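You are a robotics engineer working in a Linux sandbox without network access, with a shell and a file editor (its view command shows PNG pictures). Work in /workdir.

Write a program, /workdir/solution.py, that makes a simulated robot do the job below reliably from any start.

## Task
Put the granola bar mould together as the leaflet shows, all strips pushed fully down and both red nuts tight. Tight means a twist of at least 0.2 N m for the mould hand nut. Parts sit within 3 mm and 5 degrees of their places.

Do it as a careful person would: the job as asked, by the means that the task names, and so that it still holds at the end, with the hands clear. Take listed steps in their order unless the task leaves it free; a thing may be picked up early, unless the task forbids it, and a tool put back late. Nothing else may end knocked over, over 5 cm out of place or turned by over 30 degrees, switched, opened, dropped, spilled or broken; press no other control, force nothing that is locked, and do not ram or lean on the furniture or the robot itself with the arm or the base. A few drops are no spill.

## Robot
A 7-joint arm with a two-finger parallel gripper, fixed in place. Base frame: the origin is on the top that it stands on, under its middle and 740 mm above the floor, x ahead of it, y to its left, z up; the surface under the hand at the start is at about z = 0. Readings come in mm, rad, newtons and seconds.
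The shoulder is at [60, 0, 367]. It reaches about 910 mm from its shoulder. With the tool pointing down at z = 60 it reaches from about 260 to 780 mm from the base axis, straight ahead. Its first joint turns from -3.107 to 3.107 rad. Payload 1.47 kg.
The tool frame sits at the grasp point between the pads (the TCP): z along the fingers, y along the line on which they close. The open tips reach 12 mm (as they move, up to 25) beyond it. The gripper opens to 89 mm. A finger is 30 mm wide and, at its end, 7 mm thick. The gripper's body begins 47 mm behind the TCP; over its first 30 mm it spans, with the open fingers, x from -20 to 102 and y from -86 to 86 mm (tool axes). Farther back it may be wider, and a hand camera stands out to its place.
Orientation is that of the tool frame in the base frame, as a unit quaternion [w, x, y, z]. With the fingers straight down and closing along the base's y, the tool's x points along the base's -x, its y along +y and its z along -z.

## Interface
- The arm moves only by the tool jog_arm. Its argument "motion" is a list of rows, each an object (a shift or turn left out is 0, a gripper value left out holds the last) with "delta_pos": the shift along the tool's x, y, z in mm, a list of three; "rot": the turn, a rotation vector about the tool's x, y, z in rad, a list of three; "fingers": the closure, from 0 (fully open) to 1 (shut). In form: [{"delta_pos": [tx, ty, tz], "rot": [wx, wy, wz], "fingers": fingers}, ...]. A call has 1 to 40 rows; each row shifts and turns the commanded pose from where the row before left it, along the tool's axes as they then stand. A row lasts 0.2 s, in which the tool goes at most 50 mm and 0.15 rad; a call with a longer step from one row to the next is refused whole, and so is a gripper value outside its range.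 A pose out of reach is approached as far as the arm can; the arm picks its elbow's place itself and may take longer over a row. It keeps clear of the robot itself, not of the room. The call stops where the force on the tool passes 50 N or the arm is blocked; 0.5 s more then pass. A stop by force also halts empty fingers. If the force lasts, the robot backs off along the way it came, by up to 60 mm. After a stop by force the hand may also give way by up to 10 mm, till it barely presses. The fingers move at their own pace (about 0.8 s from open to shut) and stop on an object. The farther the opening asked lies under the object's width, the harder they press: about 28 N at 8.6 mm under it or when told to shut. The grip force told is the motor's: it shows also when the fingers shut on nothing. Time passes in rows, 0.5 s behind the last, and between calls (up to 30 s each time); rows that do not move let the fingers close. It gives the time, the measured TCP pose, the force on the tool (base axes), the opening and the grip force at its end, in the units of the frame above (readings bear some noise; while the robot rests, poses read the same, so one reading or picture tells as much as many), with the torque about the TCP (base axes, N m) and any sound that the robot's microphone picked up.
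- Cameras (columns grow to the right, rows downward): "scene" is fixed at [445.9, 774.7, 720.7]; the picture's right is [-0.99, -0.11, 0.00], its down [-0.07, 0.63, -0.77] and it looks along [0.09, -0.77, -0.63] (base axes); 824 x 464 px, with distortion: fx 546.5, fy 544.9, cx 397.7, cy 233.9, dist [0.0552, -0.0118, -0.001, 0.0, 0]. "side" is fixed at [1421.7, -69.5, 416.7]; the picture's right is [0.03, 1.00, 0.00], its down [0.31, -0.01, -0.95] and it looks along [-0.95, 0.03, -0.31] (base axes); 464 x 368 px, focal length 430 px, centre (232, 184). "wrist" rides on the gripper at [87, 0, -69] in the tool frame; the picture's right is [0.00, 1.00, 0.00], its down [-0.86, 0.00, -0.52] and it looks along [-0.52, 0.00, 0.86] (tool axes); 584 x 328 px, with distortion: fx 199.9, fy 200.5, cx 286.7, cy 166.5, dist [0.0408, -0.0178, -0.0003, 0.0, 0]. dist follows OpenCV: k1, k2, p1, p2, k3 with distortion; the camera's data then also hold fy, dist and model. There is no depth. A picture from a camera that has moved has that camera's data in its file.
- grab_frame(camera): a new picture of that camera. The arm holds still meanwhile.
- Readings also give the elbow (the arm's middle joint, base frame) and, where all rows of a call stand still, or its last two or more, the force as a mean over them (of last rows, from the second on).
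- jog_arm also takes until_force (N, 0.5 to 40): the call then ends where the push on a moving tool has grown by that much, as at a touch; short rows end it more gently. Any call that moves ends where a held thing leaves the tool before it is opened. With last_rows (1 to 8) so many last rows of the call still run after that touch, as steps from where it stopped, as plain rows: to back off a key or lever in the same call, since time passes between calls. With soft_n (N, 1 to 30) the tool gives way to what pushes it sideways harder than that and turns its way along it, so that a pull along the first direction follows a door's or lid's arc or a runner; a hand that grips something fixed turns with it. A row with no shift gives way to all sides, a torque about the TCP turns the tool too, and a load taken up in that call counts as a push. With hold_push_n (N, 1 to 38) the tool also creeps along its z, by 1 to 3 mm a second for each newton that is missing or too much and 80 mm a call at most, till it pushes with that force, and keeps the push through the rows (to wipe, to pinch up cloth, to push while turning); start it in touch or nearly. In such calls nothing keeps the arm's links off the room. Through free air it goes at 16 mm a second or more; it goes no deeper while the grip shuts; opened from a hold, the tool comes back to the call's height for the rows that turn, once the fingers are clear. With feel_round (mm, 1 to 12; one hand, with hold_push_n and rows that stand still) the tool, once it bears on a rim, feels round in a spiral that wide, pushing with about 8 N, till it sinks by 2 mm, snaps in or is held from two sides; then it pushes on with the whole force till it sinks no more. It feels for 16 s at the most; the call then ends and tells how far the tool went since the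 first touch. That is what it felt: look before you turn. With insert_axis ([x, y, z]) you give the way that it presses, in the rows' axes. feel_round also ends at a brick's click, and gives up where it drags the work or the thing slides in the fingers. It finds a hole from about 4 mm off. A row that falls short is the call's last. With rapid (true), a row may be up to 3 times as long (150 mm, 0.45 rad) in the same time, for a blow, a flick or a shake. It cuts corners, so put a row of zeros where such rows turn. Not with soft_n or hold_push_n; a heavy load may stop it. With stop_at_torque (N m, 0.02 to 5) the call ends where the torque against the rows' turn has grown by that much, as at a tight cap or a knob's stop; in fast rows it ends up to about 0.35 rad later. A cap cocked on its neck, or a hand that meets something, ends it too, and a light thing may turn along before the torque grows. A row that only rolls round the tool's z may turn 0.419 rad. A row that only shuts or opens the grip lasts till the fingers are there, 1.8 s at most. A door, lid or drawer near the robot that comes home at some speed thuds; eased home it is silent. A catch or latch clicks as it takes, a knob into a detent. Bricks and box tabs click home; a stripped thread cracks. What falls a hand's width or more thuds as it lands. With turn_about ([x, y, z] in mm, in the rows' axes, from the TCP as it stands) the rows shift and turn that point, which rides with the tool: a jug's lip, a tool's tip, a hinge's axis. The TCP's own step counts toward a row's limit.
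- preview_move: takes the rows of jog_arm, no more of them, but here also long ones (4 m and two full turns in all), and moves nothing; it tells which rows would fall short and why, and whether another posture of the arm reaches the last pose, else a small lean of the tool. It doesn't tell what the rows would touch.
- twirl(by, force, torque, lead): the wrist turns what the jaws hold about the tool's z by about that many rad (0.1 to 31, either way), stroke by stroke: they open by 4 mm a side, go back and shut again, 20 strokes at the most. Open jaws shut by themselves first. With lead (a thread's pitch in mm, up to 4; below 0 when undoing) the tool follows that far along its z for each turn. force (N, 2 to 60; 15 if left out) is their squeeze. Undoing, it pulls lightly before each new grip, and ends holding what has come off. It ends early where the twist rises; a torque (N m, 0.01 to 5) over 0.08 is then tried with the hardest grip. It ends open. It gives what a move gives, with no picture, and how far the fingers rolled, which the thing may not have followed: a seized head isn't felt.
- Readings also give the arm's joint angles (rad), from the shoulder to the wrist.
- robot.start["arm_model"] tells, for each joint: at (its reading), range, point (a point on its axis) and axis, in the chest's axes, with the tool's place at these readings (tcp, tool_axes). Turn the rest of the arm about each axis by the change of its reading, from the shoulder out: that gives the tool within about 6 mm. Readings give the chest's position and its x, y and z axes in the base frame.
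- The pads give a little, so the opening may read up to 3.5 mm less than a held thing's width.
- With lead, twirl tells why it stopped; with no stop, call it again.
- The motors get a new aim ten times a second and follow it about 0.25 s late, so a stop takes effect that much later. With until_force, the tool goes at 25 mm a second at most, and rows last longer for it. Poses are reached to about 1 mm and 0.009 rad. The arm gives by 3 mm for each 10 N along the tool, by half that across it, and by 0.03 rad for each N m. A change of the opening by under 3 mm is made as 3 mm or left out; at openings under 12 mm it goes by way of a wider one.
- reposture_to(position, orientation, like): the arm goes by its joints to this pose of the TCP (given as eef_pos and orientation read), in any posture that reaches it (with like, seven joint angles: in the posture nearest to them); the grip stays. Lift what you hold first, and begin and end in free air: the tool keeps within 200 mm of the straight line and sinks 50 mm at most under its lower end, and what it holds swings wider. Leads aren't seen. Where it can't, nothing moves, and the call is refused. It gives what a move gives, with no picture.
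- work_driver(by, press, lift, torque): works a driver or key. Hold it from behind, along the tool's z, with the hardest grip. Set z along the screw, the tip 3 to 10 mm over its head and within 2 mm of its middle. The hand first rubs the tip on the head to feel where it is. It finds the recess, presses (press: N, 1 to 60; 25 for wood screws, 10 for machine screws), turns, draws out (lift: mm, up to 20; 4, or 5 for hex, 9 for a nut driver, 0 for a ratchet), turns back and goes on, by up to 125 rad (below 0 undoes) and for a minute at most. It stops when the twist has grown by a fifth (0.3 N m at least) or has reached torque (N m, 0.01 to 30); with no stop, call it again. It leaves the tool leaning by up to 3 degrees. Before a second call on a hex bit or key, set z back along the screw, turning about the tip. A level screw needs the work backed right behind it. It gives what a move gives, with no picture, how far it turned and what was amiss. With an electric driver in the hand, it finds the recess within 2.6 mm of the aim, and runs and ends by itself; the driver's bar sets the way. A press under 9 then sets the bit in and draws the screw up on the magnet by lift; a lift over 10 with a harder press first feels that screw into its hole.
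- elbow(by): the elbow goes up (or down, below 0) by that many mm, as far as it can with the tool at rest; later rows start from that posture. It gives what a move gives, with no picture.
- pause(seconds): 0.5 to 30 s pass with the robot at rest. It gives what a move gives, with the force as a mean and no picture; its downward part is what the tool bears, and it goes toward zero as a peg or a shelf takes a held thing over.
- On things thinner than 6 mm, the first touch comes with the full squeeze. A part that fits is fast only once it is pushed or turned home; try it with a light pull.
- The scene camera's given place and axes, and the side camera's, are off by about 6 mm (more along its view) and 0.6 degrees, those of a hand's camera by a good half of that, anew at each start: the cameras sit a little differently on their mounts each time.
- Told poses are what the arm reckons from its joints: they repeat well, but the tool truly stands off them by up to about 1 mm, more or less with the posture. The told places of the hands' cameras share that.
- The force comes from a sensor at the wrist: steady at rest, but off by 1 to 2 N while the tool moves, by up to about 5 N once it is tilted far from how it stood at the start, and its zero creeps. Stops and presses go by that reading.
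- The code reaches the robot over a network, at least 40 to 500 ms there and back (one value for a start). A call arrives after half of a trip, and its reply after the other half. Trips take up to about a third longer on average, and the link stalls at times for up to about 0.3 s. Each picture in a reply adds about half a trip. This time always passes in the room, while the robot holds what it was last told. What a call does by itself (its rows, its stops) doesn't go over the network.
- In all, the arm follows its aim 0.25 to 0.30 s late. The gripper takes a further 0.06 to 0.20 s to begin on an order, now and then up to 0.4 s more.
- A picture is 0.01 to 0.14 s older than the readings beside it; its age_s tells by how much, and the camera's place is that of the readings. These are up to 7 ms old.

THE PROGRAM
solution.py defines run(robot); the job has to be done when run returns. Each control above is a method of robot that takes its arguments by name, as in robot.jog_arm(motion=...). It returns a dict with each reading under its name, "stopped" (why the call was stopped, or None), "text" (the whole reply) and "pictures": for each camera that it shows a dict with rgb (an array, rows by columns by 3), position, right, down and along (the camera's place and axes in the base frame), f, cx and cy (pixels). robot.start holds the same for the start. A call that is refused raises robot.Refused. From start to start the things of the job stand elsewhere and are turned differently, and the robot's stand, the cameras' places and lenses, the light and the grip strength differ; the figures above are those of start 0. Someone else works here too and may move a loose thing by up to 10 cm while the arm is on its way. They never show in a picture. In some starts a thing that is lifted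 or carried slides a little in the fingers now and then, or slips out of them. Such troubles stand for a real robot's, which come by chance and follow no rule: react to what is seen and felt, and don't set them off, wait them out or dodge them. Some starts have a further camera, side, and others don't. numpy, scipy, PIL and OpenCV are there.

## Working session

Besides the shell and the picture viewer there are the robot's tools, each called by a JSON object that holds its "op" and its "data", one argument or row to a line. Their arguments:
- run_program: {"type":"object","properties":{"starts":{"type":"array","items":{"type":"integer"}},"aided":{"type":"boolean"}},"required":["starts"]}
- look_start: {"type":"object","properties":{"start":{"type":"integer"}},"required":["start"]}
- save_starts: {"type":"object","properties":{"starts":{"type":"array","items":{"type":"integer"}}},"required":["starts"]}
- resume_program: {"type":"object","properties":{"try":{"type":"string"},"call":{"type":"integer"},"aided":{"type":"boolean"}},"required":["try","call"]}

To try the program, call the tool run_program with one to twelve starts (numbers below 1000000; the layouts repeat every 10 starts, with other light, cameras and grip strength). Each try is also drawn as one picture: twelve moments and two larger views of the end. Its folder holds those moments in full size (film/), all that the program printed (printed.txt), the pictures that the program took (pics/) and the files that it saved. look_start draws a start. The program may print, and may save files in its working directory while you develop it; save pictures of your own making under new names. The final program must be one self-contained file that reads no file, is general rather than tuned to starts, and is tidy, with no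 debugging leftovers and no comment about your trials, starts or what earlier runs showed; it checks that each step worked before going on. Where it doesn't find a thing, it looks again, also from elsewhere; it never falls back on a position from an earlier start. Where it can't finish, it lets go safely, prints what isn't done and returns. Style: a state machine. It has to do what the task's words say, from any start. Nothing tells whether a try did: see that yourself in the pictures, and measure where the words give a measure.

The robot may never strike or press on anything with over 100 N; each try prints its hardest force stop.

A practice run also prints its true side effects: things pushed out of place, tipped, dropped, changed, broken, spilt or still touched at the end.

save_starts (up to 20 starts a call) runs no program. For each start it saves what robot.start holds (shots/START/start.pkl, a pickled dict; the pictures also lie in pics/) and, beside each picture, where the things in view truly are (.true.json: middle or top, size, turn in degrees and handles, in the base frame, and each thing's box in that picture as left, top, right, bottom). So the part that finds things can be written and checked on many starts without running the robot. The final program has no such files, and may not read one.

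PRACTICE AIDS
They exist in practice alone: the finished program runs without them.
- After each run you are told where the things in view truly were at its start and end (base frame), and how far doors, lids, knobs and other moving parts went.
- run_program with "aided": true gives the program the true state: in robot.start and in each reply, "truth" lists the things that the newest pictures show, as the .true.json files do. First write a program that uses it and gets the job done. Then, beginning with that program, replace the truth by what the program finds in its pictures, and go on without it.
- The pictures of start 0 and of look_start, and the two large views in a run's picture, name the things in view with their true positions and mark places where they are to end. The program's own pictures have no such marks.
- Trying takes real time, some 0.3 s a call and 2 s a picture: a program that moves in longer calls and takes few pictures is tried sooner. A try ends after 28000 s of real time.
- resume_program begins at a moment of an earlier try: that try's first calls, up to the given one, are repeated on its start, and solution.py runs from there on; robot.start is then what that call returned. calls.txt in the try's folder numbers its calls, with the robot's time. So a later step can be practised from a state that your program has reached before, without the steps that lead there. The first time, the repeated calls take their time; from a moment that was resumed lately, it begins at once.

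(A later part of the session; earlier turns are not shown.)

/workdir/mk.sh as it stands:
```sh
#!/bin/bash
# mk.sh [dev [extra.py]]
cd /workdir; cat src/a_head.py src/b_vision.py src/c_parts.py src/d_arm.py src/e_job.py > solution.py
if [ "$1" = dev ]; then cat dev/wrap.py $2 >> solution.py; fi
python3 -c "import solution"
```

{"op": "resume_program", "data": {
  "try": "050_start166",
  "call": 600,
  "aided": true
}}

```text
start 166: the program ran to its end; ended at 1064 s after 0 calls; force stops 1, the hardest at 50 N; side effects: none; picture: runs/052_start166/film.png
truly, at the start (base frame, mm): end wall middle [783.0, -182.0, 19.0], turned 129.0 degrees; bar divider middle [758.0, -202.0, 19.0], turned 129.0 degrees; end wall middle [734.0, -221.0, 19.0], turned 129.0 degrees; bar divider middle [710.0, -241.0, 19.0], turned 129.0 degrees; bar divider middle [686.0, -260.0, 19.0], turned 129.0 degrees; bar divider middle [662.0, -280.0, 19.0], turned 129.0 degrees; long rail middle [638.0, -299.0, 22.0], turned 129.0 degrees; long rail middle [614.0, -319.0, 22.0], turned 129.0 degrees; long rail middle [590.0, -338.0, 22.0], turned 129.0 degrees; pressing plate middle [297.0, 158.0, 21.0], turned 141.0 degrees; clamp bar middle [217.0, 82.0, 20.0], turned 141.0 degrees; mould hand nut middle [394.0, 207.0, 14.0], turned 141.0 degrees; mould hand nut middle [324.0, 263.0, 14.0], turned 141.0 degrees; bar mould leaflet middle [305.0, -273.0, 133.0], turned 135.0 degrees; bar mould slab middle [463.0, -74.0, 53.0], turned 135.0 degrees
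truly, at the end (base frame, mm): end wall middle [523.0, -133.0, 37.0], turned -135.0 degrees; bar divider middle [499.0, -109.0, 37.0], turned -135.0 degrees; end wall middle [404.0, -14.0, 37.0], turned -135.0 degrees; bar divider middle [452.0, -62.0, 37.0], turned -135.0 degrees; bar divider middle [476.0, -85.0, 37.0], turned -135.0 degrees; bar divider middle [429.0, -39.0, 37.0], turned -135.0 degrees; long rail middle [501.0, -37.0, 34.0], turned 135.0 degrees; long rail middle [427.0, -111.0, 34.0], turned 135.0 degrees; long rail middle [464.0, -74.0, 34.0], turned 135.0 degrees; pressing plate middle [463.0, -73.0, 62.0], turned 135.0 degrees; clamp bar middle [463.0, -75.0, 83.0], turned 135.0 degrees; mould hand nut middle [540.0, -151.0, 97.0], turned 142.0 degrees; mould hand nut middle [386.0, 3.0, 97.0], turned 133.0 degrees; bar mould slab middle [463.0, -74.0, 53.0], turned 135.0 degrees; bar mould leaflet middle [305.0, -273.0, 133.0], turned 135.0 degrees; bar mould parts tray middle [686.0, -261.0, 7.0], turned 129.0 degrees
time: 1063.8
eef_pos: [454.1, -81.8, 189.7]
orientation: [-0.001, 0.923, 0.385, 0.002]
ft_force: [-0.3, 0.6, 1.0]
mean force: [-0.66, 0.73, 1.1]
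torque: [-0.08, -0.07, 0.02]
gripper_width: 0.0
grip_force: 18.7
joint angles: [0.152, 0.01, -0.358, 2.473, 0.014, 0.656, -1.007]
elbow: [114.1, -10.1, 660.1]
joints allow a turn about the tool's z of: [4.014, -1.92]
chest position: [-0.0, 0.0, 367.2]
chest axes: [[1.0, 0.0, 0.0], [0.0, 1.0, 0.0], [0.0, 0.0, 1.0]]
stops so far: 1, the hardest at 50 N
```

```bash
cd /workdir && ./mk.sh && md5sum solution.py
```

```text
0c3473c42d2a0b8a92c0f60ab59bdcc3  solution.py
```

```bash
cd /workdir && awk '{printf "%s%.1f%s ", (g? "\n" $1 ": ":""), $2-p, ($4=="jog_arm"?"":substr($4,1,1)); p=$2; g=0; if($4=="grab_frame"){k++; if(k>=9 && (k-9)%4==0) g=1}}' runs/050_start166/calls.txt | cut -c1-700
```

```text
1.2 0.9 3.4r 1.6 0.1g 8.9 0.2g 10.6 0.1g 8.9 2.1 1.6 7.6 1.6 1.8 1.3 0.1g 2.1 0.1g 2.3 0.1g 2.4 0.1g 5.1 0.1g 2.7 0.2g 
28: 1.3 1.5 2.4 0.1g 3.2 1.5 0.1g 1.9 0.9 1.2 4.7 1.2 0.1g 1.1 1.6 3.7 0.1g 
45: 3.5 5.3 3.3 0.9 1.2 2.7 1.6 1.3 0.8 1.2 1.3 4.4 0.8 1.4 1.7 1.4 2.5 0.1g 3.0 1.4 0.1g 1.8 1.0 1.2 4.6 1.3 0.1g 1.1 1.6 3.7 0.1g 
76: 3.5 5.2 3.5 1.0 1.3 2.7 1.2 1.5 0.8 1.3 1.2 4.3 0.8 1.5 1.6 1.4 2.7 0.1g 3.0 1.5 0.1g 1.8 0.8 1.2 4.7 1.2 0.1g 1.2 1.6 3.6 0.2g 
107: 3.5 5.2 4.0 0.8 1.3 2.8 1.0 1.4 0.9 1.2 1.3 4.5 0.8 1.4 1.7 1.5 2.4 0.1g 3.1 1.4 0.1g 2.0 0.8 1.2 4.3 1.2 0.2g 1.1 1.4 3.7 0.1g 
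138: 1.5 3.9 3.9 0.8 1.3 5.6 1.2 1.3 0.8 1.3 1.2 4.2 0.9 1.4 1.9 1.4 3.3 0.1g 2.9 1.5 0.1g 1.8 0.9 1.3 4.2 1.3 0.1g 1.3 1.6 3.8 0.2g 
169: 1.5 3.8 4.3 0.8 1.2 5.9 1.3 1.2 1.1 1.2 1.3 4.5 0.8 1.5 1.6 1.5 3.4 0.1g 3.3 1.4 0.2g 1.6 0.8 1.3 4.2 1.3 0.1g 1.2 1.5 3.7 0.1g 
200: 1.5 3.9 3.9 0.8 1.3 5.5 1.0 1.3 0.8 1.3 1.3 4.4 0.8 1.4 1.8 1.5 3.5 0.1g 2.9 1.5 0.1g 1.9 0.9 1.2 4.3 1.2 0.1g 1.2 1.6 3.6 0.2g 
231: 1.3 3.8 4.0 0.8 1.3 5.3 1.1 1.3 1.2 0.8 1.3 1.2 4.7 0.8 1.5 1.6 1.5 3.2 0.1g 3.2 1.4 0.1g 1.9 0.8 1.3 4.2 1.2 0.2g 1.1 1.5 3.7 0.1g 
263: 1.3 3.9 3.9 0.8 1.3 5.7 1.0 1.3 0.8 1.2 1.3 4.3 0.8 1.5 1.6 1.5 3.2 0.1g 2.9 1.5 0.1g 1.8 0.8 1.2 4.3 1.2 0.2g 1.1 1.4 3.9 0.1g 
294: 1.5 3.9 4.0 0.9 1.2 6.1 1.0 1.2 1.1 1.2 1.3 4.4 0.9 1.5 1.8 1.4 0.1g 1.5 2.9 0.8 1.6r 0.1g 4.1 1.5 0.2g 1.5 0.9 1.2 4.0 1.3 0.1g 
325: 1.3 1.6 2.8 3.7 4.1 0.8 1.3 2.6 1.3 1.2 0.8 1.3 1.3 4.4 0.8 1.3 1.6 1.5 3.2 0.2g 5.2 1.5 1.9r 2.8 0.1g 1.6 0.8 1.5 4.0 1.7 0.2g 1.1 1.4 1.7 3.4 1.3 2.7r 1.7 0.1g 
364: 3.5 2.2 4.3 0.8 1.2 5.4 1.0 1.3 0.8 1.3 1.2 4.4 0.8 1.1 1.6 1.5 3.8 0.1g 2.1 1.5 0.1g 1.9 1.1 1.3 4.2 1.9 0.1g 1.1 1.7 3.2 0.1g 
395: 2.0 1.8 4.0 0.9 1.2 3.2 1.1 1.2 1.3 1.2 3.1 1.2 2.5 1.2 1.3 2.9 1.3 2.3 1.3 1.2 2.9 1.3 2.2 1.3 1.2 2.9 1.2 2.3 1.2 1.3 2.8 1.3 2.4 1.3 1.0 2.9 1.2 2.5 1.2 1.2 2.9 1.3 2.4 1.2 1.3 2.8 1.3 2.4 1.3 1.2 2.8 1.1 2.4 1.2 1.1 2.8 1.3 2.5 1.2 1.3 2.8 1.3 2.4 1.2 1.3 3.1 1.1 2.2 1.3 1.4 0.9 0.8 0.9 1.6 1.0 0.9 0.8 0.9 0.8 0.9 2.2 1.2 1.1 1.2 1.5 4.3 0.9 1.0 1.7 1.4 2.5 0.8 1.4r 0.2g 2.1 1.5 0.1g 1.5 1.0 1.3 4.0 1.7 0.2g 1.1 1.6 2.7 0.2g 
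502: 1.7 1.9 4.2 0.8 1.2 3.2 1.3 1.0 1.3 1.0 2.8 1.3 2.2 1.2 1.3 2.8 1.7 2.2 1.3 1.2 2.9 1.0 2.3 1.3 1.2 2.9 1.9 2.4 1.2 1.3 2.8 1.5 2.2 1.2 1.4 2.8 1.5 2.3 1.2 1.2 2.9 1.2 2.5 1.2 1.3 2.8 1.1 2.4 1.3 1.0 2.8 1.3 2.4 1.3 1.2 2.9 1.0 2.4 1.3 1.2 2.9 1.0 2.5 1.2 1.3 2.6 1.3 2.0 1.2 1.3 0.8 1.1 0.8 0.8 0.9 0.8 0.9 0.8 0.9 0.8 0.9 0.8 0.9 0.8 0.9 0.8 0.8 0.9 0.8 0.9 1.0 1.3 1.6 1.2 1.3 4.5 0.9 1.0 1.6 0.2g 2.3 1.2 1.7 2.2 1.3 0.9 1.6 0.9 0.8 0.9 0.8 0.9 0.8 0.8 0.9 0.8 0.9 0.8 0.8 0.9 0.8 0.8 0.9 0.8 0.9 1.8 1.2 1.9 
```

```bash
cd /workdir && cat > solution.py <<'E'
def run(robot):
    print([l for l in robot.start['text'].splitlines() if not l.startswith(('chest', 'joints allow', 'elbow'))])
E
```

```text
(no output)
```

{"op": "resume_program", "data": {
  "try": "050_start166",
  "call": 393,
  "aided": true
}}

```text
start 166: the program ran to its end; ended at 732 s after 0 calls; force stops 1, the hardest at 50 N; side effects: mould nut1 is still touched; picture: runs/053_start166/film.png
truly, at the start (base frame, mm): end wall middle [783.0, -182.0, 19.0], turned 129.0 degrees; bar divider middle [758.0, -202.0, 19.0], turned 129.0 degrees; end wall middle [734.0, -221.0, 19.0], turned 129.0 degrees; bar divider middle [710.0, -241.0, 19.0], turned 129.0 degrees; bar divider middle [686.0, -260.0, 19.0], turned 129.0 degrees; bar divider middle [662.0, -280.0, 19.0], turned 129.0 degrees; long rail middle [638.0, -299.0, 22.0], turned 129.0 degrees; long rail middle [614.0, -319.0, 22.0], turned 129.0 degrees; long rail middle [590.0, -338.0, 22.0], turned 129.0 degrees; pressing plate middle [297.0, 158.0, 21.0], turned 141.0 degrees; clamp bar middle [217.0, 82.0, 20.0], turned 141.0 degrees; mould hand nut middle [394.0, 207.0, 14.0], turned 141.0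 degrees; mould hand nut middle [324.0, 263.0, 14.0], turned 141.0 degrees; bar mould leaflet middle [305.0, -273.0, 133.0], turned 135.0 degrees; bar mould slab middle [463.0, -74.0, 53.0], turned 135.0 degrees
truly, at the end (base frame, mm): end wall middle [523.0, -133.0, 37.0], turned -135.0 degrees; bar divider middle [499.0, -109.0, 37.0], turned -135.0 degrees; end wall middle [404.0, -14.0, 37.0], turned -135.0 degrees; bar divider middle [452.0, -62.0, 37.0], turned -135.0 degrees; bar divider middle [476.0, -85.0, 37.0], turned -135.0 degrees; bar divider middle [429.0, -39.0, 37.0], turned -135.0 degrees; long rail middle [501.0, -37.0, 34.0], turned 135.0 degrees; long rail middle [427.0, -111.0, 34.0], turned 135.0 degrees; long rail middle [464.0, -74.0, 34.0], turned 135.0 degrees; pressing plate middle [463.0, -74.0, 62.0], turned 135.0 degrees; clamp bar middle [464.0, -74.0, 83.0], turned 135.0 degrees; mould hand nut middle [394.0, 207.0, 14.0], turned 141.0 degrees; mould hand nut middle [455.0, -82.0, 171.0], turned 148.0 degrees; bar mould slab middle [463.0, -74.0, 53.0], turned 135.0 degrees; bar mould leaflet middle [305.0, -273.0, 133.0], turned 135.0 degrees; bar mould parts tray middle [686.0, -261.0, 7.0], turned 129.0 degrees
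['time: 731.7', 'eef_pos: [455.2, -82.0, 190.5]', 'orientation: [0.0, 0.924, 0.384, 0.001]', 'ft_force: [0.0, 0.5, 0.3]', 'mean force: [0.4, -0.02, 0.24]', 'torque: [-0.06, -0.02, 0.01]', 'gripper_width: 26.4', 'grip_force: 22.9', 'joint angles: [0.042, 0.01, -0.248, 2.468, 0.007, 0.66, -0.998]', 'stops so far: 1, the hardest at 50 N']
```

```bash
cd /workdir && cp solution.py dev/peek.py && ./mk.sh && md5sum solution.py
```

```text
0c3473c42d2a0b8a92c0f60ab59bdcc3  solution.py
```

```bash
cd /workdir && cp dev/peek.py solution.py; for s in 050_start166 051_start166 050_start167; do echo $s;  awk '{printf "%s%.1f%s ", (g? "\n" $1 ": ":""), $2-p, ($4=="jog_arm"?"":substr($4,1,1)); p=$2; g=0; if($4=="grab_frame"){k++; if(k>=9 && (k-9)%4==0) g=1}}' runs/$s/calls.txt | cut -c1-200 | head -13; done
```

```text
050_start166
1.2 0.9 3.4r 1.6 0.1g 8.9 0.2g 10.6 0.1g 8.9 2.1 1.6 7.6 1.6 1.8 1.3 0.1g 2.1 0.1g 2.3 0.1g 2.4 0.1g 5.1 0.1g 2.7 0.2g 
28: 1.3 1.5 2.4 0.1g 3.2 1.5 0.1g 1.9 0.9 1.2 4.7 1.2 0.1g 1.1 1.6 3.7 0.1g 
45: 3.5 5.3 3.3 0.9 1.2 2.7 1.6 1.3 0.8 1.2 1.3 4.4 0.8 1.4 1.7 1.4 2.5 0.1g 3.0 1.4 0.1g 1.8 1.0 1.2 4.6 1.3 0.1g 1.1 1.6 3.7 0.1g 
76: 3.5 5.2 3.5 1.0 1.3 2.7 1.2 1.5 0.8 1.3 1.2 4.3 0.8 1.5 1.6 1.4 2.7 0.1g 3.0 1.5 0.1g 1.8 0.8 1.2 4.7 1.2 0.1g 1.2 1.6 3.6 0.2g 
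107: 3.5 5.2 4.0 0.8 1.3 2.8 1.0 1.4 0.9 1.2 1.3 4.5 0.8 1.4 1.7 1.5 2.4 0.1g 3.1 1.4 0.1g 2.0 0.8 1.2 4.3 1.2 0.2g 1.1 1.4 3.7 0.1g 
138: 1.5 3.9 3.9 0.8 1.3 5.6 1.2 1.3 0.8 1.3 1.2 4.2 0.9 1.4 1.9 1.4 3.3 0.1g 2.9 1.5 0.1g 1.8 0.9 1.3 4.2 1.3 0.1g 1.3 1.6 3.8 0.2g 
169: 1.5 3.8 4.3 0.8 1.2 5.9 1.3 1.2 1.1 1.2 1.3 4.5 0.8 1.5 1.6 1.5 3.4 0.1g 3.3 1.4 0.2g 1.6 0.8 1.3 4.2 1.3 0.1g 1.2 1.5 3.7 0.1g 
200: 1.5 3.9 3.9 0.8 1.3 5.5 1.0 1.3 0.8 1.3 1.3 4.4 0.8 1.4 1.8 1.5 3.5 0.1g 2.9 1.5 0.1g 1.9 0.9 1.2 4.3 1.2 0.1g 1.2 1.6 3.6 0.2g 
231: 1.3 3.8 4.0 0.8 1.3 5.3 1.1 1.3 1.2 0.8 1.3 1.2 4.7 0.8 1.5 1.6 1.5 3.2 0.1g 3.2 1.4 0.1g 1.9 0.8 1.3 4.2 1.2 0.2g 1.1 1.5 3.7 0.1g 
263: 1.3 3.9 3.9 0.8 1.3 5.7 1.0 1.3 0.8 1.2 1.3 4.3 0.8 1.5 1.6 1.5 3.2 0.1g 2.9 1.5 0.1g 1.8 0.8 1.2 4.3 1.2 0.2g 1.1 1.4 3.9 0.1g 
294: 1.5 3.9 4.0 0.9 1.2 6.1 1.0 1.2 1.1 1.2 1.3 4.4 0.9 1.5 1.8 1.4 0.1g 1.5 2.9 0.8 1.6r 0.1g 4.1 1.5 0.2g 1.5 0.9 1.2 4.0 1.3 0.1g 
325: 1.3 1.6 2.8 3.7 4.1 0.8 1.3 2.6 1.3 1.2 0.8 1.3 1.3 4.4 0.8 1.3 1.6 1.5 3.2 0.2g 5.2 1.5 1.9r 2.8 0.1g 1.6 0.8 1.5 4.0 1.7 0.2g 1.1 1.4 1.7 3.4 1.3 2.7r 1.7 0.1g 
364: 3.5 2.2 4.3 0.8 1.2 5.4 1.0 1.3 0.8 1.3 1.2 4.4 0.8 1.1 1.6 1.5 3.8 0.1g 2.1 1.5 0.1g 1.9 1.1 1.3 4.2 1.9 0.1g 1.1 1.7 3.2 0.1g 
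051_start166
1.2 0.9 3.4r 1.6 0.1g 9.4 0.1g 9.4 0.1g 8.0 2.0 1.7 7.7 1.6 1.8 1.3 0.1g 2.1 0.1g 2.3 0.1g 2.4 0.1g 5.1 0.1g 2.7 0.1g 
28: 1.3 1.4 2.5 0.1g 3.2 1.4 0.2g 1.7 0.9 1.2 4.7 1.2 0.1g 1.1 1.8 3.7 0.1g 
45: 3.5 5.3 3.9 0.8 1.3 2.6 1.4 1.6 0.9 1.2 1.2 4.6 0.9 1.4 1.7 1.4 2.4 0.2g 3.0 1.4 0.2g 1.7 0.9 1.2 4.6 1.3 0.1g 1.1 1.6 3.7 0.1g 
76: 3.5 5.2 3.7 0.8 1.4 2.6 1.3 1.4 0.8 1.3 1.2 4.2 0.8 1.5 1.6 1.4 2.5 0.1g 3.2 1.4 0.1g 1.8 0.8 1.3 4.6 1.3 0.1g 1.1 1.4 3.7 0.1g 
107: 3.5 5.3 4.0 0.9 1.2 2.7 1.3 1.4 0.9 1.2 1.3 4.6 0.8 1.5 1.6 1.4 2.5 0.1g 3.0 1.4 0.1g 2.0 0.8 1.3 4.2 1.2 0.2g 1.1 1.4 3.9 0.1g 
138: 1.5 3.8 4.1 0.9 1.2 5.9 1.3 1.2 1.3 1.2 1.3 4.1 0.9 1.4 1.9 1.4 3.1 0.1g 3.1 1.5 0.1g 1.7 0.9 1.2 4.3 1.2 0.1g 1.1 1.6 3.7 0.1g 
169: 1.5 3.9 4.1 0.8 1.2 5.9 1.2 1.2 0.9 1.3 1.2 4.6 0.8 1.5 1.7 1.4 3.4 0.2g 3.2 1.4 0.1g 1.6 0.8 1.2 4.3 1.2 0.1g 1.1 1.6 3.7 0.1g 
200: 1.6 3.8 4.2 0.8 1.3 5.7 1.2 1.3 0.8 1.3 1.0 4.4 0.8 1.5 1.6 1.5 3.4 0.2g 3.1 1.4 0.2g 1.9 0.8 1.3 4.2 1.3 0.1g 1.1 1.6 3.6 0.1g 
231: 1.4 3.8 4.1 0.8 1.3 5.7 1.0 1.2 0.9 1.2 1.3 4.4 1.0 1.5 1.6 1.4 3.3 0.2g 3.0 1.5 0.1g 1.8 0.8 1.3 4.2 1.2 0.2g 1.1 1.5 3.6 0.2g 
262: 1.3 3.8 4.0 0.8 1.2 5.8 1.0 1.2 0.9 1.3 1.2 4.5 0.8 1.6 1.9 1.4 3.3 0.1g 2.9 1.4 0.1g 1.6 0.8 1.3 4.2 1.3 0.1g 1.1 1.6 3.9 0.1g 
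293: 1.5 3.8 4.0 0.9 1.2 4.2 4.6 1.5 1.2 1.1 1.2 1.3 3.9 0.9 1.4 1.9 1.4 0.1g 1.5 2.9 0.9 1.4r 0.1g 4.2 1.5 0.1g 1.5 0.9 1.2 4.1 1.2 0.1g 
325: 1.1 1.6 2.9 3.6 4.3 0.8 1.3 2.7 1.2 1.3 0.8 1.2 1.4 4.3 0.8 1.2 1.7 1.5 3.2 0.1g 4.0 0.8 0.9 1.4 3.0 0.2g 5.0 1.5 1.8r 2.8 0.1g 1.6 1.0 1.4 4.1 1.7 0.1g 
362: 1.2 1.5 1.6 3.2 1.5 2.9r 1.6 0.2g 3.5 2.5 3.9 0.9 1.2 5.4 1.2 1.2 0.9 1.3 1.4 4.4 0.8 1.1 1.6 1.4 3.9 0.1g 2.2 1.4 0.1g 1.6 1.0 1.2 4.1 1.8 0.1g 
050_start167
1.2 0.8 3.7r 1.6 0.0g 8.4 0.0g 10.4 0.1g 9.0 2.0 1.6 7.7 1.6 1.6 1.2 0.0g 2.1 0.0g 2.3 0.2g 2.2 0.1g 5.0 0.1g 2.6 0.1g 
28: 1.3 1.4 2.4 0.1g 2.8 1.4 0.1g 1.5 0.8 1.2 4.6 1.4 0.1g 1.0 1.5 3.4 0.1g 
45: 3.4 5.2 3.3 0.8 1.2 2.1 4.6 1.0 1.2 1.1 4.6 0.8 1.2 1.7 4.6 0.8 1.2 1.6 4.6 1.0 1.3 1.9 4.6 1.6 1.4 0.8 1.2 1.2 4.0 0.8 1.3 1.9 1.3 2.4 0.1g 2.8 1.4 0.0g 1.7 0.8 1.2 4.6 1.2 0.1g 1.0 1.5 3.4 0.1g 
93: 3.5 5.2 3.7 0.8 1.2 2.6 1.3 1.3 0.8 1.2 1.2 4.3 0.8 1.4 1.7 1.5 2.5 0.1g 3.1 1.4 0.0g 1.7 0.8 1.2 4.6 1.2 0.1g 1.0 1.6 3.4 0.0g 
124: 3.5 5.2 4.0 0.8 1.2 2.7 1.0 1.4 0.8 1.2 1.2 3.9 0.8 1.4 1.8 1.4 2.4 0.1g 2.9 1.4 0.1g 1.7 1.0 1.2 4.2 1.2 0.1g 1.0 1.4 3.6 0.1g 
155: 1.4 3.8 4.0 0.8 1.2 5.9 1.3 1.2 1.0 1.2 1.2 4.2 0.8 1.4 1.6 1.4 3.0 0.1g 2.9 1.4 0.1g 1.5 0.8 1.2 4.1 1.4 0.1g 1.1 1.5 3.4 0.1g 
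186: 1.4 3.8 4.2 0.8 1.2 5.7 1.0 1.2 0.8 1.2 1.2 4.5 0.8 1.4 1.5 1.4 3.2 0.1g 2.8 1.4 0.1g 1.7 0.7 1.3 4.2 1.1 0.1g 1.1 1.4 3.3 0.1g 
217: 1.5 3.8 4.0 0.8 1.2 5.6 1.0 1.2 0.8 1.2 1.2 4.3 0.8 1.4 1.5 1.6 3.2 0.0g 2.9 1.3 0.1g 1.7 0.8 1.2 4.2 1.4 0.0g 1.1 2.1 4.2 0.0g 
248: 1.3 4.0 3.9 0.8 1.2 5.6 1.2 1.2 0.8 1.1 1.2 4.4 0.8 1.4 1.6 1.4 3.2 0.1g 2.8 1.4 0.1g 1.5 0.8 1.2 4.2 1.2 0.1g 1.0 1.5 3.4 0.1g 
279: 1.3 4.0 3.9 0.8 1.2 5.7 1.1 1.2 0.8 1.2 1.2 4.5 0.9 1.6 1.8 1.4 3.2 0.0g 3.0 1.4 0.0g 1.5 0.8 1.2 4.2 1.2 0.0g 1.1 1.5 3.6 0.1g 
310: 1.4 3.8 4.1 0.8 1.2 5.7 1.2 1.2 0.8 1.2 1.0 4.5 0.8 1.4 1.8 1.4 0.1g 1.4 3.0 0.8 1.6r 0.0g 4.4 1.4 0.1g 1.5 0.8 1.2 4.0 1.2 0.1g 
341: 1.1 1.4 3.0 3.7 4.1 0.8 1.1 2.8 1.2 1.2 0.8 1.2 1.3 4.3 0.8 1.2 1.7 1.6 3.4 0.0g 5.6 1.6 1.9r 2.7 0.1g 1.6 0.9 1.4 3.9 1.2 0.1g 1.0 1.4 1.6 3.2 1.2 2.7r 1.6 0.1g 
380: 3.4 2.4 4.1 0.8 1.1 5.4 1.2 1.2 0.8 1.2 1.4 4.4 0.8 0.9 1.9 1.4 3.7 0.1g 2.1 1.4 0.0g 1.5 1.2 1.2 4.2 1.7 0.1g 1.0 1.6 3.2 0.1g 
```

{"op": "resume_program", "data": {
  "try": "050_start166",
  "call": 310,
  "aided": true
}}

```text
start 166: the program ran to its end; ended at 582 s after 0 calls; force stops 1, the hardest at 50 N; side effects: none; picture: runs/054_start166/film.png
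truly, at the start (base frame, mm): end wall middle [783.0, -182.0, 19.0], turned 129.0 degrees; bar divider middle [758.0, -202.0, 19.0], turned 129.0 degrees; end wall middle [734.0, -221.0, 19.0], turned 129.0 degrees; bar divider middle [710.0, -241.0, 19.0], turned 129.0 degrees; bar divider middle [686.0, -260.0, 19.0], turned 129.0 degrees; bar divider middle [662.0, -280.0, 19.0], turned 129.0 degrees; long rail middle [638.0, -299.0, 22.0], turned 129.0 degrees; long rail middle [614.0, -319.0, 22.0], turned 129.0 degrees; long rail middle [590.0, -338.0, 22.0], turned 129.0 degrees; pressing plate middle [297.0, 158.0, 21.0], turned 141.0 degrees; clamp bar middle [217.0, 82.0, 20.0], turned 141.0 degrees; mould hand nut middle [394.0, 207.0, 14.0], turned 141.0 degrees; mould hand nut middle [324.0, 263.0, 14.0], turned 141.0 degrees; bar mould leaflet middle [305.0, -273.0, 133.0], turned 135.0 degrees; bar mould slab middle [463.0, -74.0, 53.0], turned 135.0 degrees
truly, at the end (base frame, mm): end wall middle [523.0, -133.0, 37.0], turned -135.0 degrees; bar divider middle [499.0, -109.0, 37.0], turned -135.0 degrees; end wall middle [404.0, -14.0, 37.0], turned -135.0 degrees; bar divider middle [452.0, -62.0, 37.0], turned -135.0 degrees; bar divider middle [476.0, -85.0, 37.0], turned -135.0 degrees; bar divider middle [429.0, -39.0, 37.0], turned -135.0 degrees; long rail middle [501.0, -37.0, 34.0], turned 135.0 degrees; long rail middle [427.0, -111.0, 34.0], turned 135.0 degrees; long rail middle [464.0, -74.0, 34.0], turned 135.0 degrees; pressing plate middle [297.0, 158.0, 21.0], turned 141.0 degrees; clamp bar middle [217.0, 82.0, 20.0], turned 141.0 degrees; mould hand nut middle [394.0, 207.0, 14.0], turned 141.0 degrees; mould hand nut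 middle [324.0, 263.0, 14.0], turned 141.0 degrees; bar mould slab middle [463.0, -74.0, 53.0], turned 135.0 degrees; bar mould leaflet middle [305.0, -273.0, 133.0], turned 135.0 degrees; bar mould parts tray middle [686.0, -261.0, 7.0], turned 129.0 degrees
['taken']
```

```bash
cd /workdir && ./mk.sh && md5sum solution.py; grep -n "fell short" -B12 -A12 runs/051_start166/out.txt | cut -c1-200
```

```text
0c3473c42d2a0b8a92c0f60ab59bdcc3  solution.py
431-   338 25 {'until_force': 8} [463.3, -73.4, 102.1] F [0.0, 0.6, 1.2] Tz 0.02 w 0.0 t 633.2 J [ -8  16  -2 142   1  23  34] stopped in row 19: the force on the tool changed by as much as was asked;
432-   339 1  [462.6, -73.6, 111.6] F [0.4, 0.5, 0.3] Tz 0.0 w 0.0 t 634.0 J [ -8  14  -2 142   1  24  34]  
433-pressing plate is in place
434-STATE SEEK clamp bar call 339 
435-   340 3  [463.1, -73.7, 180.4] F [0.1, 0.5, 0.2] Tz 0.01 w 0.0 t 635.2 J [ -8   3  -3 141   0  36  35]  
436-   341 1  [463.1, -73.7, 180.0] F [0.3, 0.4, 0.4] Tz 0.01 w 88.7 t 636.9 J [ -8   3  -3 141   0  36  35]  
437-   342 4  [462.8, -74.0, 280.7] F [0.6, 0.6, 0.3] Tz 0.01 w 88.7 t 638.4 J [ -7  -8  -3 134  -1  54  35]  
438-   343 13  [320.5, 116.6, 340.5] F [-0.1, 0.2, 0.0] Tz 0.0 w 88.7 t 641.6 J [ 21 -58   3 164   2  54   3]  
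439-   344 pic 49
440-STATE AIM clamp bar call 344 [216.26  82.64  22.99 141.21]
441-   345 12  [239.0, 65.3, 180.5] F [0.3, 0.4, 0.4] Tz 0.01 w 88.7 t 645.7 J [  5 -53  23 181  23  52  44]  
442-   346 4  [239.1, 65.3, 180.5] F [0.2, 0.4, 0.3] Tz 0.02 w 88.7 t 646.5 J [  6 -53  23 181  23  52  44]  
443:AIM: the arm fell short of its aim (out of reach)
444-STATE SEEK clamp bar call 346 
445-   347 1  [239.1, 65.3, 180.5] F [0.3, 0.4, 0.5] Tz 0.02 w 88.7 t 647.4 J [  6 -53  23 181  23  52  44]  
446-   348 4  [238.5, 64.9, 279.8] F [0.1, 0.4, 0.1] Tz 0.01 w 88.7 t 648.8 J [  1 -65  16 168  16  76  43]  
447-   349 12  [317.4, 121.4, 340.1] F [0.0, 0.2, 0.1] Tz -0.01 w 88.7 t 651.8 J [ 18 -58   8 164   7  54   0]  
448-   350 pic 50
449-STATE AIM clamp bar call 350 [216.35  82.51  23.01 141.15]
450-   351 12  [239.5, 64.8, 180.1] F [0.1, 0.3, 0.4] Tz 0.02 w 88.7 t 657.0 J [ 61 -72 -58 177 -57  74  98]  
451-   352 4  [239.5, 63.6, 280.0] F [0.0, 0.4, 0.1] Tz 0.01 w 88.7 t 658.5 J [ 68 -79 -38 166 -37  90  98]  
452-   353 reposture_to  [239.5, 64.5, 279.6] F [0.0, 0.6, 0.5] Tz 0.01 w 88.7 t 660.3 J [ 18 -63   2 169   2  74  57]  
453-   354 6  [238.8, 64.6, 127.6] F [0.1, 0.3, 0.4] Tz 0.01 w 88.7 t 663.1 J [ 65 -63 -76 179 -76  63 103]  
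454-   355 pic 51
455-STATE GRASP clamp bar call 355 [216.19  83.2   23.34 141.26]
```

```bash
cd /workdir && cp dev/peek.py solution.py
```

```text
(no output)
```

{"op": "resume_program", "data": {
  "try": "050_start166",
  "call": 238,
  "aided": true
}}

```text
start 166: the program ran to its end; ended at 454 s after 0 calls; force stops 1, the hardest at 50 N; side effects: none; picture: runs/055_start166/film.png
truly, at the start (base frame, mm): end wall middle [783.0, -182.0, 19.0], turned 129.0 degrees; bar divider middle [758.0, -202.0, 19.0], turned 129.0 degrees; end wall middle [734.0, -221.0, 19.0], turned 129.0 degrees; bar divider middle [710.0, -241.0, 19.0], turned 129.0 degrees; bar divider middle [686.0, -260.0, 19.0], turned 129.0 degrees; bar divider middle [662.0, -280.0, 19.0], turned 129.0 degrees; long rail middle [638.0, -299.0, 22.0], turned 129.0 degrees; long rail middle [614.0, -319.0, 22.0], turned 129.0 degrees; long rail middle [590.0, -338.0, 22.0], turned 129.0 degrees; pressing plate middle [297.0, 158.0, 21.0], turned 141.0 degrees; clamp bar middle [217.0, 82.0, 20.0], turned 141.0 degrees; mould hand nut middle [394.0, 207.0, 14.0], turned 141.0 degrees; mould hand nut middle [324.0, 263.0, 14.0], turned 141.0 degrees; bar mould leaflet middle [305.0, -273.0, 133.0], turned 135.0 degrees; bar mould slab middle [463.0, -74.0, 53.0], turned 135.0 degrees
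truly, at the end (base frame, mm): end wall middle [522.0, -134.0, 37.0], turned -135.0 degrees; bar divider middle [758.0, -202.0, 19.0], turned 129.0 degrees; end wall middle [403.0, -15.0, 37.0], turned -135.0 degrees; bar divider middle [451.0, -63.0, 37.0], turned -135.0 degrees; bar divider middle [686.0, -260.0, 19.0], turned 129.0 degrees; bar divider middle [428.0, -40.0, 37.0], turned -135.0 degrees; long rail middle [500.0, -38.0, 34.0], turned 135.0 degrees; long rail middle [427.0, -112.0, 34.0], turned 135.0 degrees; long rail middle [463.0, -75.0, 34.0], turned 135.0 degrees; pressing plate middle [297.0, 158.0, 21.0], turned 141.0 degrees; clamp bar middle [217.0, 82.0, 20.0], turned 141.0 degrees; mould hand nut middle [394.0, 207.0, 14.0], turned 141.0 degrees; mould hand nut middle [324.0, 263.0, 14.0], turned 141.0 degrees; bar mould slab middle [463.0, -74.0, 53.0], turned 135.0 degrees; bar mould leaflet middle [305.0, -273.0, 133.0], turned 135.0 degrees; bar mould fittings tray middle [273.0, 152.0, 8.0], turned 141.0 degrees
['time: 453.6', 'eef_pos: [432.8, -81.3, 61.4]', 'orientation: [-0.009, 0.923, 0.385, 0.025]', 'ft_force: [-0.1, 0.4, 0.6]', 'mean force: [0.0, 0.45, 0.74]', 'torque: [-0.04, -0.02, 0.01]', 'gripper_width: 18.8', 'grip_force: 0.0', 'joint angles: [-0.353, 0.354, 0.113, 2.576, 0.019, 0.183, -1.054]', 'stops so far: 1, the hardest at 50 N']
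```

```bash
cd /workdir && ./mk.sh && md5sum solution.py; cat src/c_parts.py | head -120
```

```text
0c3473c42d2a0b8a92c0f60ab59bdcc3  solution.py

# ---------------------------------------------------------------- the mould and its parts

SLAB_TOP = 22
TRAY_FLOOR = 4
GROOVES = (52, 0, -52)
WALL_SLOTS = (83.5, -83.5)
DIVIDER_SLOTS = (49.2, 16.4, -16.4, -49.2)
STUDS = (109, -109)
THREAD_PITCH = 1.25


def hollow(length, width, u=0.0, v=0.0):
    return rectangle(length, width, u, v, sign=-1)


SLAB = Face(MARBLE, 250, 150)
BARE_SLAB = Face(MARBLE, 250, 150, marks=[edge for v in GROOVES for edge in hollow(196, 6, v=v)[:2]],
                 details=[edge for v in GROOVES for edge in hollow(196, 6, v=v)[2:]])
RAIL_SLOTS = [(u, 9) for u in WALL_SLOTS] + [(u, 6) for u in DIVIDER_SLOTS]


@dataclass(frozen=True)
class Part:
    name: str
    face: Face          # the upper face that it is found by
    stored: float       # height of that face as the part stands on its tray
    seated: float       # and in the mould
    entry: float        # how far it sinks into the mould once it lines up
    thickness: float    # between the pads
    grips: tuple        # places to take it by, try after try, from its middle towards the camera
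    depth: float        # of the finger tips under the face
    crosswise: bool = False
    crown: float = 0.0  # height of a handle over the face

    @property
    def size(self):
        """Length, height and thickness of a strip or a nut."""
        return vec(self.face.length, self.stored - TRAY_FLOOR, self.thickness)


RAIL = Part('long rail', Face(WHITE, 194, 5, marks=[e for u, w in RAIL_SLOTS for e in hollow(w, 5, u)[2:]]),
            stored=40, seated=52, entry=6, thickness=5, grips=(0, 0, 45), depth=24)
# Cross strips are gripped where the fingers pass between two rails, and above the tray's pegs.
WALL = Part('end wall', Face(GREEN, 132, 8),
            stored=34, seated=52, entry=30, thickness=8, grips=(-25, -25, 25), depth=18, crosswise=True)
DIVIDER = Part('divider', Face(YELLOW, 132, 5),
               stored=34, seated=52, entry=30, thickness=5, grips=(-25, -25, 25), depth=18, crosswise=True)
PLATE = Part('pressing plate', Face(WOOD, 180, 120),
             stored=19, seated=60, entry=7, thickness=21, grips=(0,), depth=-2.5, crown=18)
BAR = Part('clamp bar', Face(STEEL, 242, 26, marks=[e for u in STUDS for e in hollow(9, 9, u)]),
           stored=24, seated=87, entry=27, thickness=26, grips=(28, 28, 0, 40), depth=15)
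NUT = Part('nut', Face(RED, 26, 26, disc=True),
           stored=24, seated=114, entry=12, thickness=26, grips=(0,), depth=16, crosswise=True)
NUT_TIGHT = 107
STRIPS = (RAIL, WALL, DIVIDER)


@dataclass(frozen=True)
class Job:
    """A part, its seat on the slab, and a shift from the seat at which the part finds a level rest."""
    part: Part
    u: float
    v: float
    rest: tuple


JOBS = ([Job(RAIL, 0, v, (0, -14 if v > 0 else 14)) for v in GROOVES]
        + [Job(WALL, u, 0, (-math.copysign(16, u), -10)) for u in WALL_SLOTS]
        + [Job(DIVIDER, u, 0, (12, -10)) for u in DIVIDER_SLOTS]
        + [Job(PLATE, 0, 0, (0, 14)), Job(BAR, 0, 0, (0, 9))]
        + [Job(NUT, u, 0, (9, 0)) for u in STUDS])
```

```bash
cd /workdir && cat > dev/peek.py <<'E'
def run(robot):
    print({k: v for k, v in robot.start.items() if k not in ('pictures', 'truth', 'text', 'arm_model', 'chest axes', 'chest position')})
E
cp dev/peek.py solution.py; grep -n "STATE SEAT divider" -A16 runs/051_start166/out.txt | cut -c1-200 | sed -n 1,72p
```

```text
255:STATE SEAT divider call 199 (array([463.31, -73.41,  21.2 , 135.12]), 'table -0.8 jaw -0.21')
256-   200 4  [409.3, -41.4, 180.2] F [0.2, 0.4, 0.3] Tz 0.01 w 4.9 t 378.4 J [-10  -7   3 152   1  35 -53]  
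257-   201 16 {'until_force': 8} [409.8, -41.3, 110.0] F [0.2, 0.7, 0.2] Tz 0.02 w 4.9 t 382.2 J [-10   7   3 153   0  20 -52]  
258-   202 19 {'until_force': 8} [409.9, -41.6, 89.6] F [0.0, 0.3, 1.2] Tz 0.01 w 4.9 t 386.4 J [-10  11   3 153  -1  16 -51] stopped in row 18: the force on the tool changed by as much as was asked; 
259-   203 1  [409.6, -41.4, 93.6] F [0.2, 0.3, 0.0] Tz 0.01 w 4.9 t 387.2 J [-10  10   3 153  -1  17 -52]  
260-   204 3  [410.0, -56.3, 93.3] F [0.0, 0.4, 0.0] Tz 0.01 w 4.9 t 388.5 J [-12  10   2 153   0  17 -54]  
261-   205 26 {'until_force': 5} [411.1, -56.2, 59.2] F [0.1, 0.2, 0.8] Tz 0.01 w 4.9 t 394.2 J [-11  18   2 151  -1  10 -54] stopped in row 25: the force on the tool changed by as much as was asked; 
262-   206 1  [411.1, -56.2, 59.2] F [0.1, 0.3, 0.5] Tz 0.01 w 18.8 t 395.4 J [-11  18   2 151  -1  10 -54]  
263-STATE CHECK divider call 206 
264-   207 3  [410.5, -56.5, 101.1] F [0.6, 0.3, 0.3] Tz 0.01 w 18.8 t 396.7 J [-12   9   3 153   0  18 -54]  
265-   208 1  [410.2, -56.5, 101.4] F [0.3, 0.4, 0.3] Tz 0.01 w 18.8 t 397.5 J [-11   9   2 153  -2  18 -53]  
266-   209 3  [410.3, -56.3, 90.5] F [0.1, 0.4, 0.4] Tz 0.01 w 18.8 t 398.8 J [-11  11   2 153  -2  16 -53]  
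267-   210 1  [410.3, -56.3, 90.5] F [0.3, 0.4, 0.3] Tz 0.02 w 0.0 t 399.8 J [-11  11   2 153  -2  16 -53]  
268-   211 25 {'until_force': 8} [410.3, -56.3, 76.0] F [0.1, 0.4, 1.4] Tz 0.02 w 0.0 t 404.2 J [-11  14   2 152  -3  13 -52] stopped in row 19: the force on the tool changed by as much as was asked; 
269-   212 1  [409.7, -56.5, 85.6] F [0.2, 0.4, 0.6] Tz 0.01 w 0.0 t 405.0 J [-11  12   2 153  -2  15 -52]  
270-divider is in place
271-STATE SEEK divider call 212 
--
295:STATE SEAT divider call 230 (array([463.35, -73.43,  21.2 , 135.12]), 'table -0.8 jaw -0.04')
296-   231 3  [432.8, -64.6, 180.4] F [0.5, 0.4, 0.5] Tz 0.02 w 4.9 t 435.3 J [-16  -2   6 147   1  35 -56]  
297-   232 16 {'until_force': 8} [432.4, -64.4, 109.3] F [0.3, 0.7, 0.6] Tz 0.01 w 4.9 t 439.1 J [-16  10   6 148  -2  22 -54]  
298-   233 19 {'until_force': 8} [432.5, -64.6, 89.2] F [0.1, 0.5, 1.2] Tz 0.01 w 4.9 t 443.2 J [-15  14   5 148  -4  18 -52] stopped in row 17: the force on the tool changed by as much as was asked; 
299-   234 1  [432.4, -64.5, 93.4] F [0.3, 0.3, 0.3] Tz 0.01 w 4.9 t 444.0 J [-15  14   5 148  -3  19 -53]  
300-   235 3  [433.4, -79.7, 93.1] F [0.2, 0.4, 0.2] Tz 0.01 w 4.9 t 445.3 J [-17  14   4 147  -3  19 -54]  
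301-   236 26 {'until_force': 5} [433.6, -79.7, 59.3] F [0.3, 0.3, 0.7] Tz 0.02 w 4.9 t 451.0 J [-16  21   3 146  -5  13 -53] stopped in row 25: the force on the tool changed by as much as was asked; 
302-   237 1  [433.5, -79.7, 59.2] F [0.3, 0.4, 0.5] Tz 0.02 w 18.8 t 452.0 J [-16  21   3 146  -5  13 -53]  
303-STATE CHECK divider call 237 
304-   238 3  [433.3, -79.7, 101.7] F [0.2, 0.5, 0.3] Tz 0.01 w 18.8 t 453.2 J [-17  12   5 147  -3  21 -55]  
305-   239 1  [434.3, -79.7, 101.6] F [0.2, 0.3, 0.5] Tz 0.01 w 18.8 t 454.1 J [-17  12   5 147  -3  21 -55]  
306-   240 3  [433.5, -79.7, 90.1] F [0.0, 0.3, 0.7] Tz 0.01 w 18.8 t 455.3 J [-17  15   4 147  -3  19 -54]  
307-   241 1  [433.9, -79.8, 90.2] F [0.1, 0.4, 0.6] Tz 0.01 w 0.0 t 456.6 J [-17  15   4 147  -4  19 -54]  
308-   242 24 {'until_force': 8} [434.7, -80.2, 76.4] F [0.1, 0.3, 1.3] Tz 0.01 w 0.0 t 461.0 J [-17  17   4 146  -4  16 -54] stopped in row 19: the force on the tool changed by as much as was asked; 
309-   243 1  [433.7, -79.2, 86.1] F [0.0, 0.3, 0.6] Tz 0.02 w 0.0 t 462.0 J [-17  15   4 147  -4  18 -54]  
310-divider is in place
311-STATE SEEK divider call 243 
--
335:STATE SEAT divider call 261 (array([463.25, -73.52,  21.2 , 135.14]), 'table -0.8 jaw -0.10')
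336-   262 3  [454.8, -88.0, 180.6] F [-0.1, 0.3, 0.3] Tz 0.02 w 5.2 t 491.8 J [-23   2  10 143   3  35 -61]  
337-   263 16 {'until_force': 8} [454.8, -88.4, 110.1] F [0.1, 0.2, 0.5] Tz 0.02 w 5.2 t 495.6 J [-22  13   9 144  -1  22 -59]  
338-   264 19 {'until_force': 8} [455.5, -88.3, 90.7] F [0.1, 0.4, 0.7] Tz 0.02 w 5.2 t 499.6 J [-23  17   9 144  -1  18 -59] stopped in row 17: the force on the tool changed by as much as was asked; 
339-   265 1  [454.2, -88.2, 94.4] F [0.0, 0.2, 0.3] Tz 0.01 w 4.9 t 500.4 J [-23  16   9 144  -1  19 -59]  
340-   266 3  [455.8, -103.6, 94.9] F [0.3, 0.1, 0.3] Tz 0.01 w 4.9 t 501.6 J [-23  17   8 142  -2  20 -59]  
341-   267 26 {'until_force': 5} [455.5, -104.5, 61.1] F [0.6, 1.0, 1.2] Tz 0.04 w 5.2 t 507.4 J [-23  23   7 141  -3  15 -59] stopped in row 25: the force on the tool changed by as much as was asked;
342-   268 1  [455.3, -104.4, 60.8] F [0.0, 0.3, 0.6] Tz 0.02 w 18.8 t 508.4 J [-23  23   7 142  -3  14 -59]  
343-STATE CHECK divider call 268 
344-   269 3  [455.1, -104.7, 101.0] F [0.0, 0.6, 0.4] Tz 0.0 w 18.8 t 509.6 J [-25  16   9 143  -1  21 -60]  
345-   270 1  [456.9, -103.0, 100.8] F [0.2, 0.4, 0.6] Tz 0.01 w 18.8 t 510.5 J [-21  16   6 141  -5  23 -55]  
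346-   271 3  [456.7, -103.1, 90.1] F [0.2, 0.3, 0.7] Tz 0.03 w 18.8 t 511.8 J [-21  18   6 141  -6  21 -55]  
347-   272 1  [456.7, -103.0, 90.1] F [0.2, 0.3, 0.5] Tz 0.02 w 0.0 t 513.0 J [-21  18   6 141  -6  21 -55]  
348-   273 24 {'until_force': 8} [456.7, -103.0, 76.2] F [0.0, 0.3, 1.5] Tz 0.01 w 0.0 t 517.5 J [-21  21   5 141  -7  19 -54] stopped in row 19: the force on the tool changed by as much as was asked;
349-   274 1  [456.0, -102.7, 85.8] F [0.3, 0.0, 0.4] Tz 0.01 w 0.0 t 518.3 J [-21  19   6 141  -6  20 -55]  
350-divider is in place
351-STATE SEEK divider call 274 
--
375:STATE SEAT divider call 292 (array([463.4 , -73.48,  21.2 , 135.13]), 'table -0.8 jaw -0.08')
376-   293 4  [476.7, -113.1, 179.9] F [0.1, 0.3, 0.1] Tz 0.01 w 4.9 t 548.5 J [-30   5  13 140  14  32 -75]  
377-   294 16 {'until_force': 8} [476.8, -113.0, 109.9] F [0.0, 0.4, 0.2] Tz 0.01 w 5.2 t 552.3 J [-30  17  13 141  15  20 -77]  
378-   295 19 {'until_force': 8} [477.2, -112.7, 90.6] F [-0.3, 0.6, 0.9] Tz 0.01 w 5.2 t 556.3 J [-29  20  12 140  15  17 -77] stopped in row 17: the force on the tool changed by as much as was asked
379-   296 1  [477.0, -112.7, 94.5] F [0.2, 0.3, 0.1] Tz 0.01 w 5.2 t 557.2 J [-30  19  12 140  15  17 -76]  
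380-   297 3  [477.8, -128.4, 94.2] F [0.0, 0.4, 0.1] Tz 0.02 w 5.2 t 558.4 J [-32  20  13 139  15  19 -80]  
381-   298 26 {'until_force': 5} [478.6, -128.7, 74.1] F [-0.2, 0.4, 0.5] Tz 0.01 w 5.2 t 562.6 J [-32  24  13 138  15  15 -80] stopped in row 17: the force on the tool changed by as much as was asked
382-   299 20 {'hold_push_n': 10} [478.5, -128.2, 60.7] F [-1.3, -0.4, 8.0] Tz 0.03 w 5.2 t 567.2 J [-30  26  12 138  14  13 -79]  
383-   300 1  [478.3, -128.0, 60.6] F [0.1, 0.3, 0.2] Tz 0.02 w 18.8 t 568.7 J [-30  26  12 138  14  13 -79]  
384-STATE CHECK divider call 300 
385-   301 3  [476.6, -126.6, 98.5] F [-0.1, 0.2, 0.3] Tz 0.01 w 18.8 t 569.9 J [-30  19  12 139  14  19 -78]  
386-   302 2  [479.3, -124.7, 98.5] F [0.2, 0.3, 0.4] Tz 0.02 w 18.8 t 571.0 J [-18  20   2 135  -1  25 -61]  
387-   303 3  [479.2, -125.0, 87.7] F [0.1, 0.6, 0.5] Tz 0.03 w 18.8 t 572.2 J [-18  22   1 135  -1  24 -61]  
388-   304 1  [479.2, -124.9, 87.7] F [0.2, 0.6, 0.5] Tz 0.03 w 0.0 t 573.5 J [-18  22   1 135  -1  24 -61]  
389-   305 24 {'until_force': 8} [479.0, -124.9, 75.9] F [0.1, 0.4, 0.6] Tz 0.01 w 0.0 t 577.4 J [-18  24   1 135  -1  22 -61] stopped in row 17: the force on the tool changed by as much as was asked;
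390-   306 1  [478.4, -125.0, 85.8] F [0.1, 0.4, 0.5] Tz 0.02 w 0.0 t 578.3 J [-18  22   2 135  -1  23 -61]  
391-divider is in place
```

{"op": "resume_program", "data": {
  "try": "050_start166",
  "call": 237,
  "aided": true
}}

```text
start 166: the program ran to its end; ended at 452 s after 0 calls; force stops 1, the hardest at 50 N; side effects: mould divider4 is still touched; picture: runs/056_start166/film.png
truly, at the start (base frame, mm): end wall middle [783.0, -182.0, 19.0], turned 129.0 degrees; bar divider middle [758.0, -202.0, 19.0], turned 129.0 degrees; end wall middle [734.0, -221.0, 19.0], turned 129.0 degrees; bar divider middle [710.0, -241.0, 19.0], turned 129.0 degrees; bar divider middle [686.0, -260.0, 19.0], turned 129.0 degrees; bar divider middle [662.0, -280.0, 19.0], turned 129.0 degrees; long rail middle [638.0, -299.0, 22.0], turned 129.0 degrees; long rail middle [614.0, -319.0, 22.0], turned 129.0 degrees; long rail middle [590.0, -338.0, 22.0], turned 129.0 degrees; pressing plate middle [297.0, 158.0, 21.0], turned 141.0 degrees; clamp bar middle [217.0, 82.0, 20.0], turned 141.0 degrees; mould hand nut middle [394.0, 207.0, 14.0], turned 141.0 degrees; mould hand nut middle [324.0, 263.0, 14.0], turned 141.0 degrees; bar mould leaflet middle [305.0, -273.0, 133.0], turned 135.0 degrees; bar mould slab middle [463.0, -74.0, 53.0], turned 135.0 degrees
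truly, at the end (base frame, mm): end wall middle [522.0, -134.0, 37.0], turned -135.0 degrees; bar divider middle [758.0, -202.0, 19.0], turned 129.0 degrees; end wall middle [403.0, -15.0, 37.0], turned -135.0 degrees; bar divider middle [451.0, -63.0, 37.0], turned -135.0 degrees; bar divider middle [686.0, -260.0, 19.0], turned 129.0 degrees; bar divider middle [428.0, -40.0, 37.0], turned -135.0 degrees; long rail middle [500.0, -38.0, 34.0], turned 135.0 degrees; long rail middle [427.0, -112.0, 34.0], turned 135.0 degrees; long rail middle [463.0, -75.0, 34.0], turned 135.0 degrees; pressing plate middle [297.0, 158.0, 21.0], turned 141.0 degrees; clamp bar middle [217.0, 82.0, 20.0], turned 141.0 degrees; mould hand nut middle [394.0, 207.0, 14.0], turned 141.0 degrees; mould hand nut middle [324.0, 263.0, 14.0], turned 141.0 degrees; bar mould slab middle [463.0, -74.0, 53.0], turned 135.0 degrees; bar mould leaflet middle [305.0, -273.0, 133.0], turned 135.0 degrees; bar mould fittings tray middle [273.0, 152.0, 8.0], turned 141.0 degrees
{'stopped': 'stopped in row 3: the force on the tool passed its limit at 50 N (the readings are from after the stop); the commanded pose is now the measured one', 'time': 452.3, 'eef_pos': [432.9, -81.2, 61.5], 'orientation': [-0.008, 0.923, 0.385, 0.024], 'ft_force': [-0.1, 0.5, 1.5], 'mean force': [-0.92, 0.78, 4.67], 'torque': [-0.08, 0.03, 0.0], 'gripper_width': 4.9, 'grip_force': 21.5, 'joint angles': [-0.351, 0.354, 0.113, 2.576, 0.017, 0.183, -1.052], 'elbow': [203.1, -46.1, 624.1], "joints allow a turn about the tool's z of": [4.887, -2.793], 'stops so far': '1, the hardest at 50 N', 'stopped in row 3': 'the force on the tool passed its limit at 50 N (the readings are from after the stop); the commanded pose is now the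 measured one'}
```

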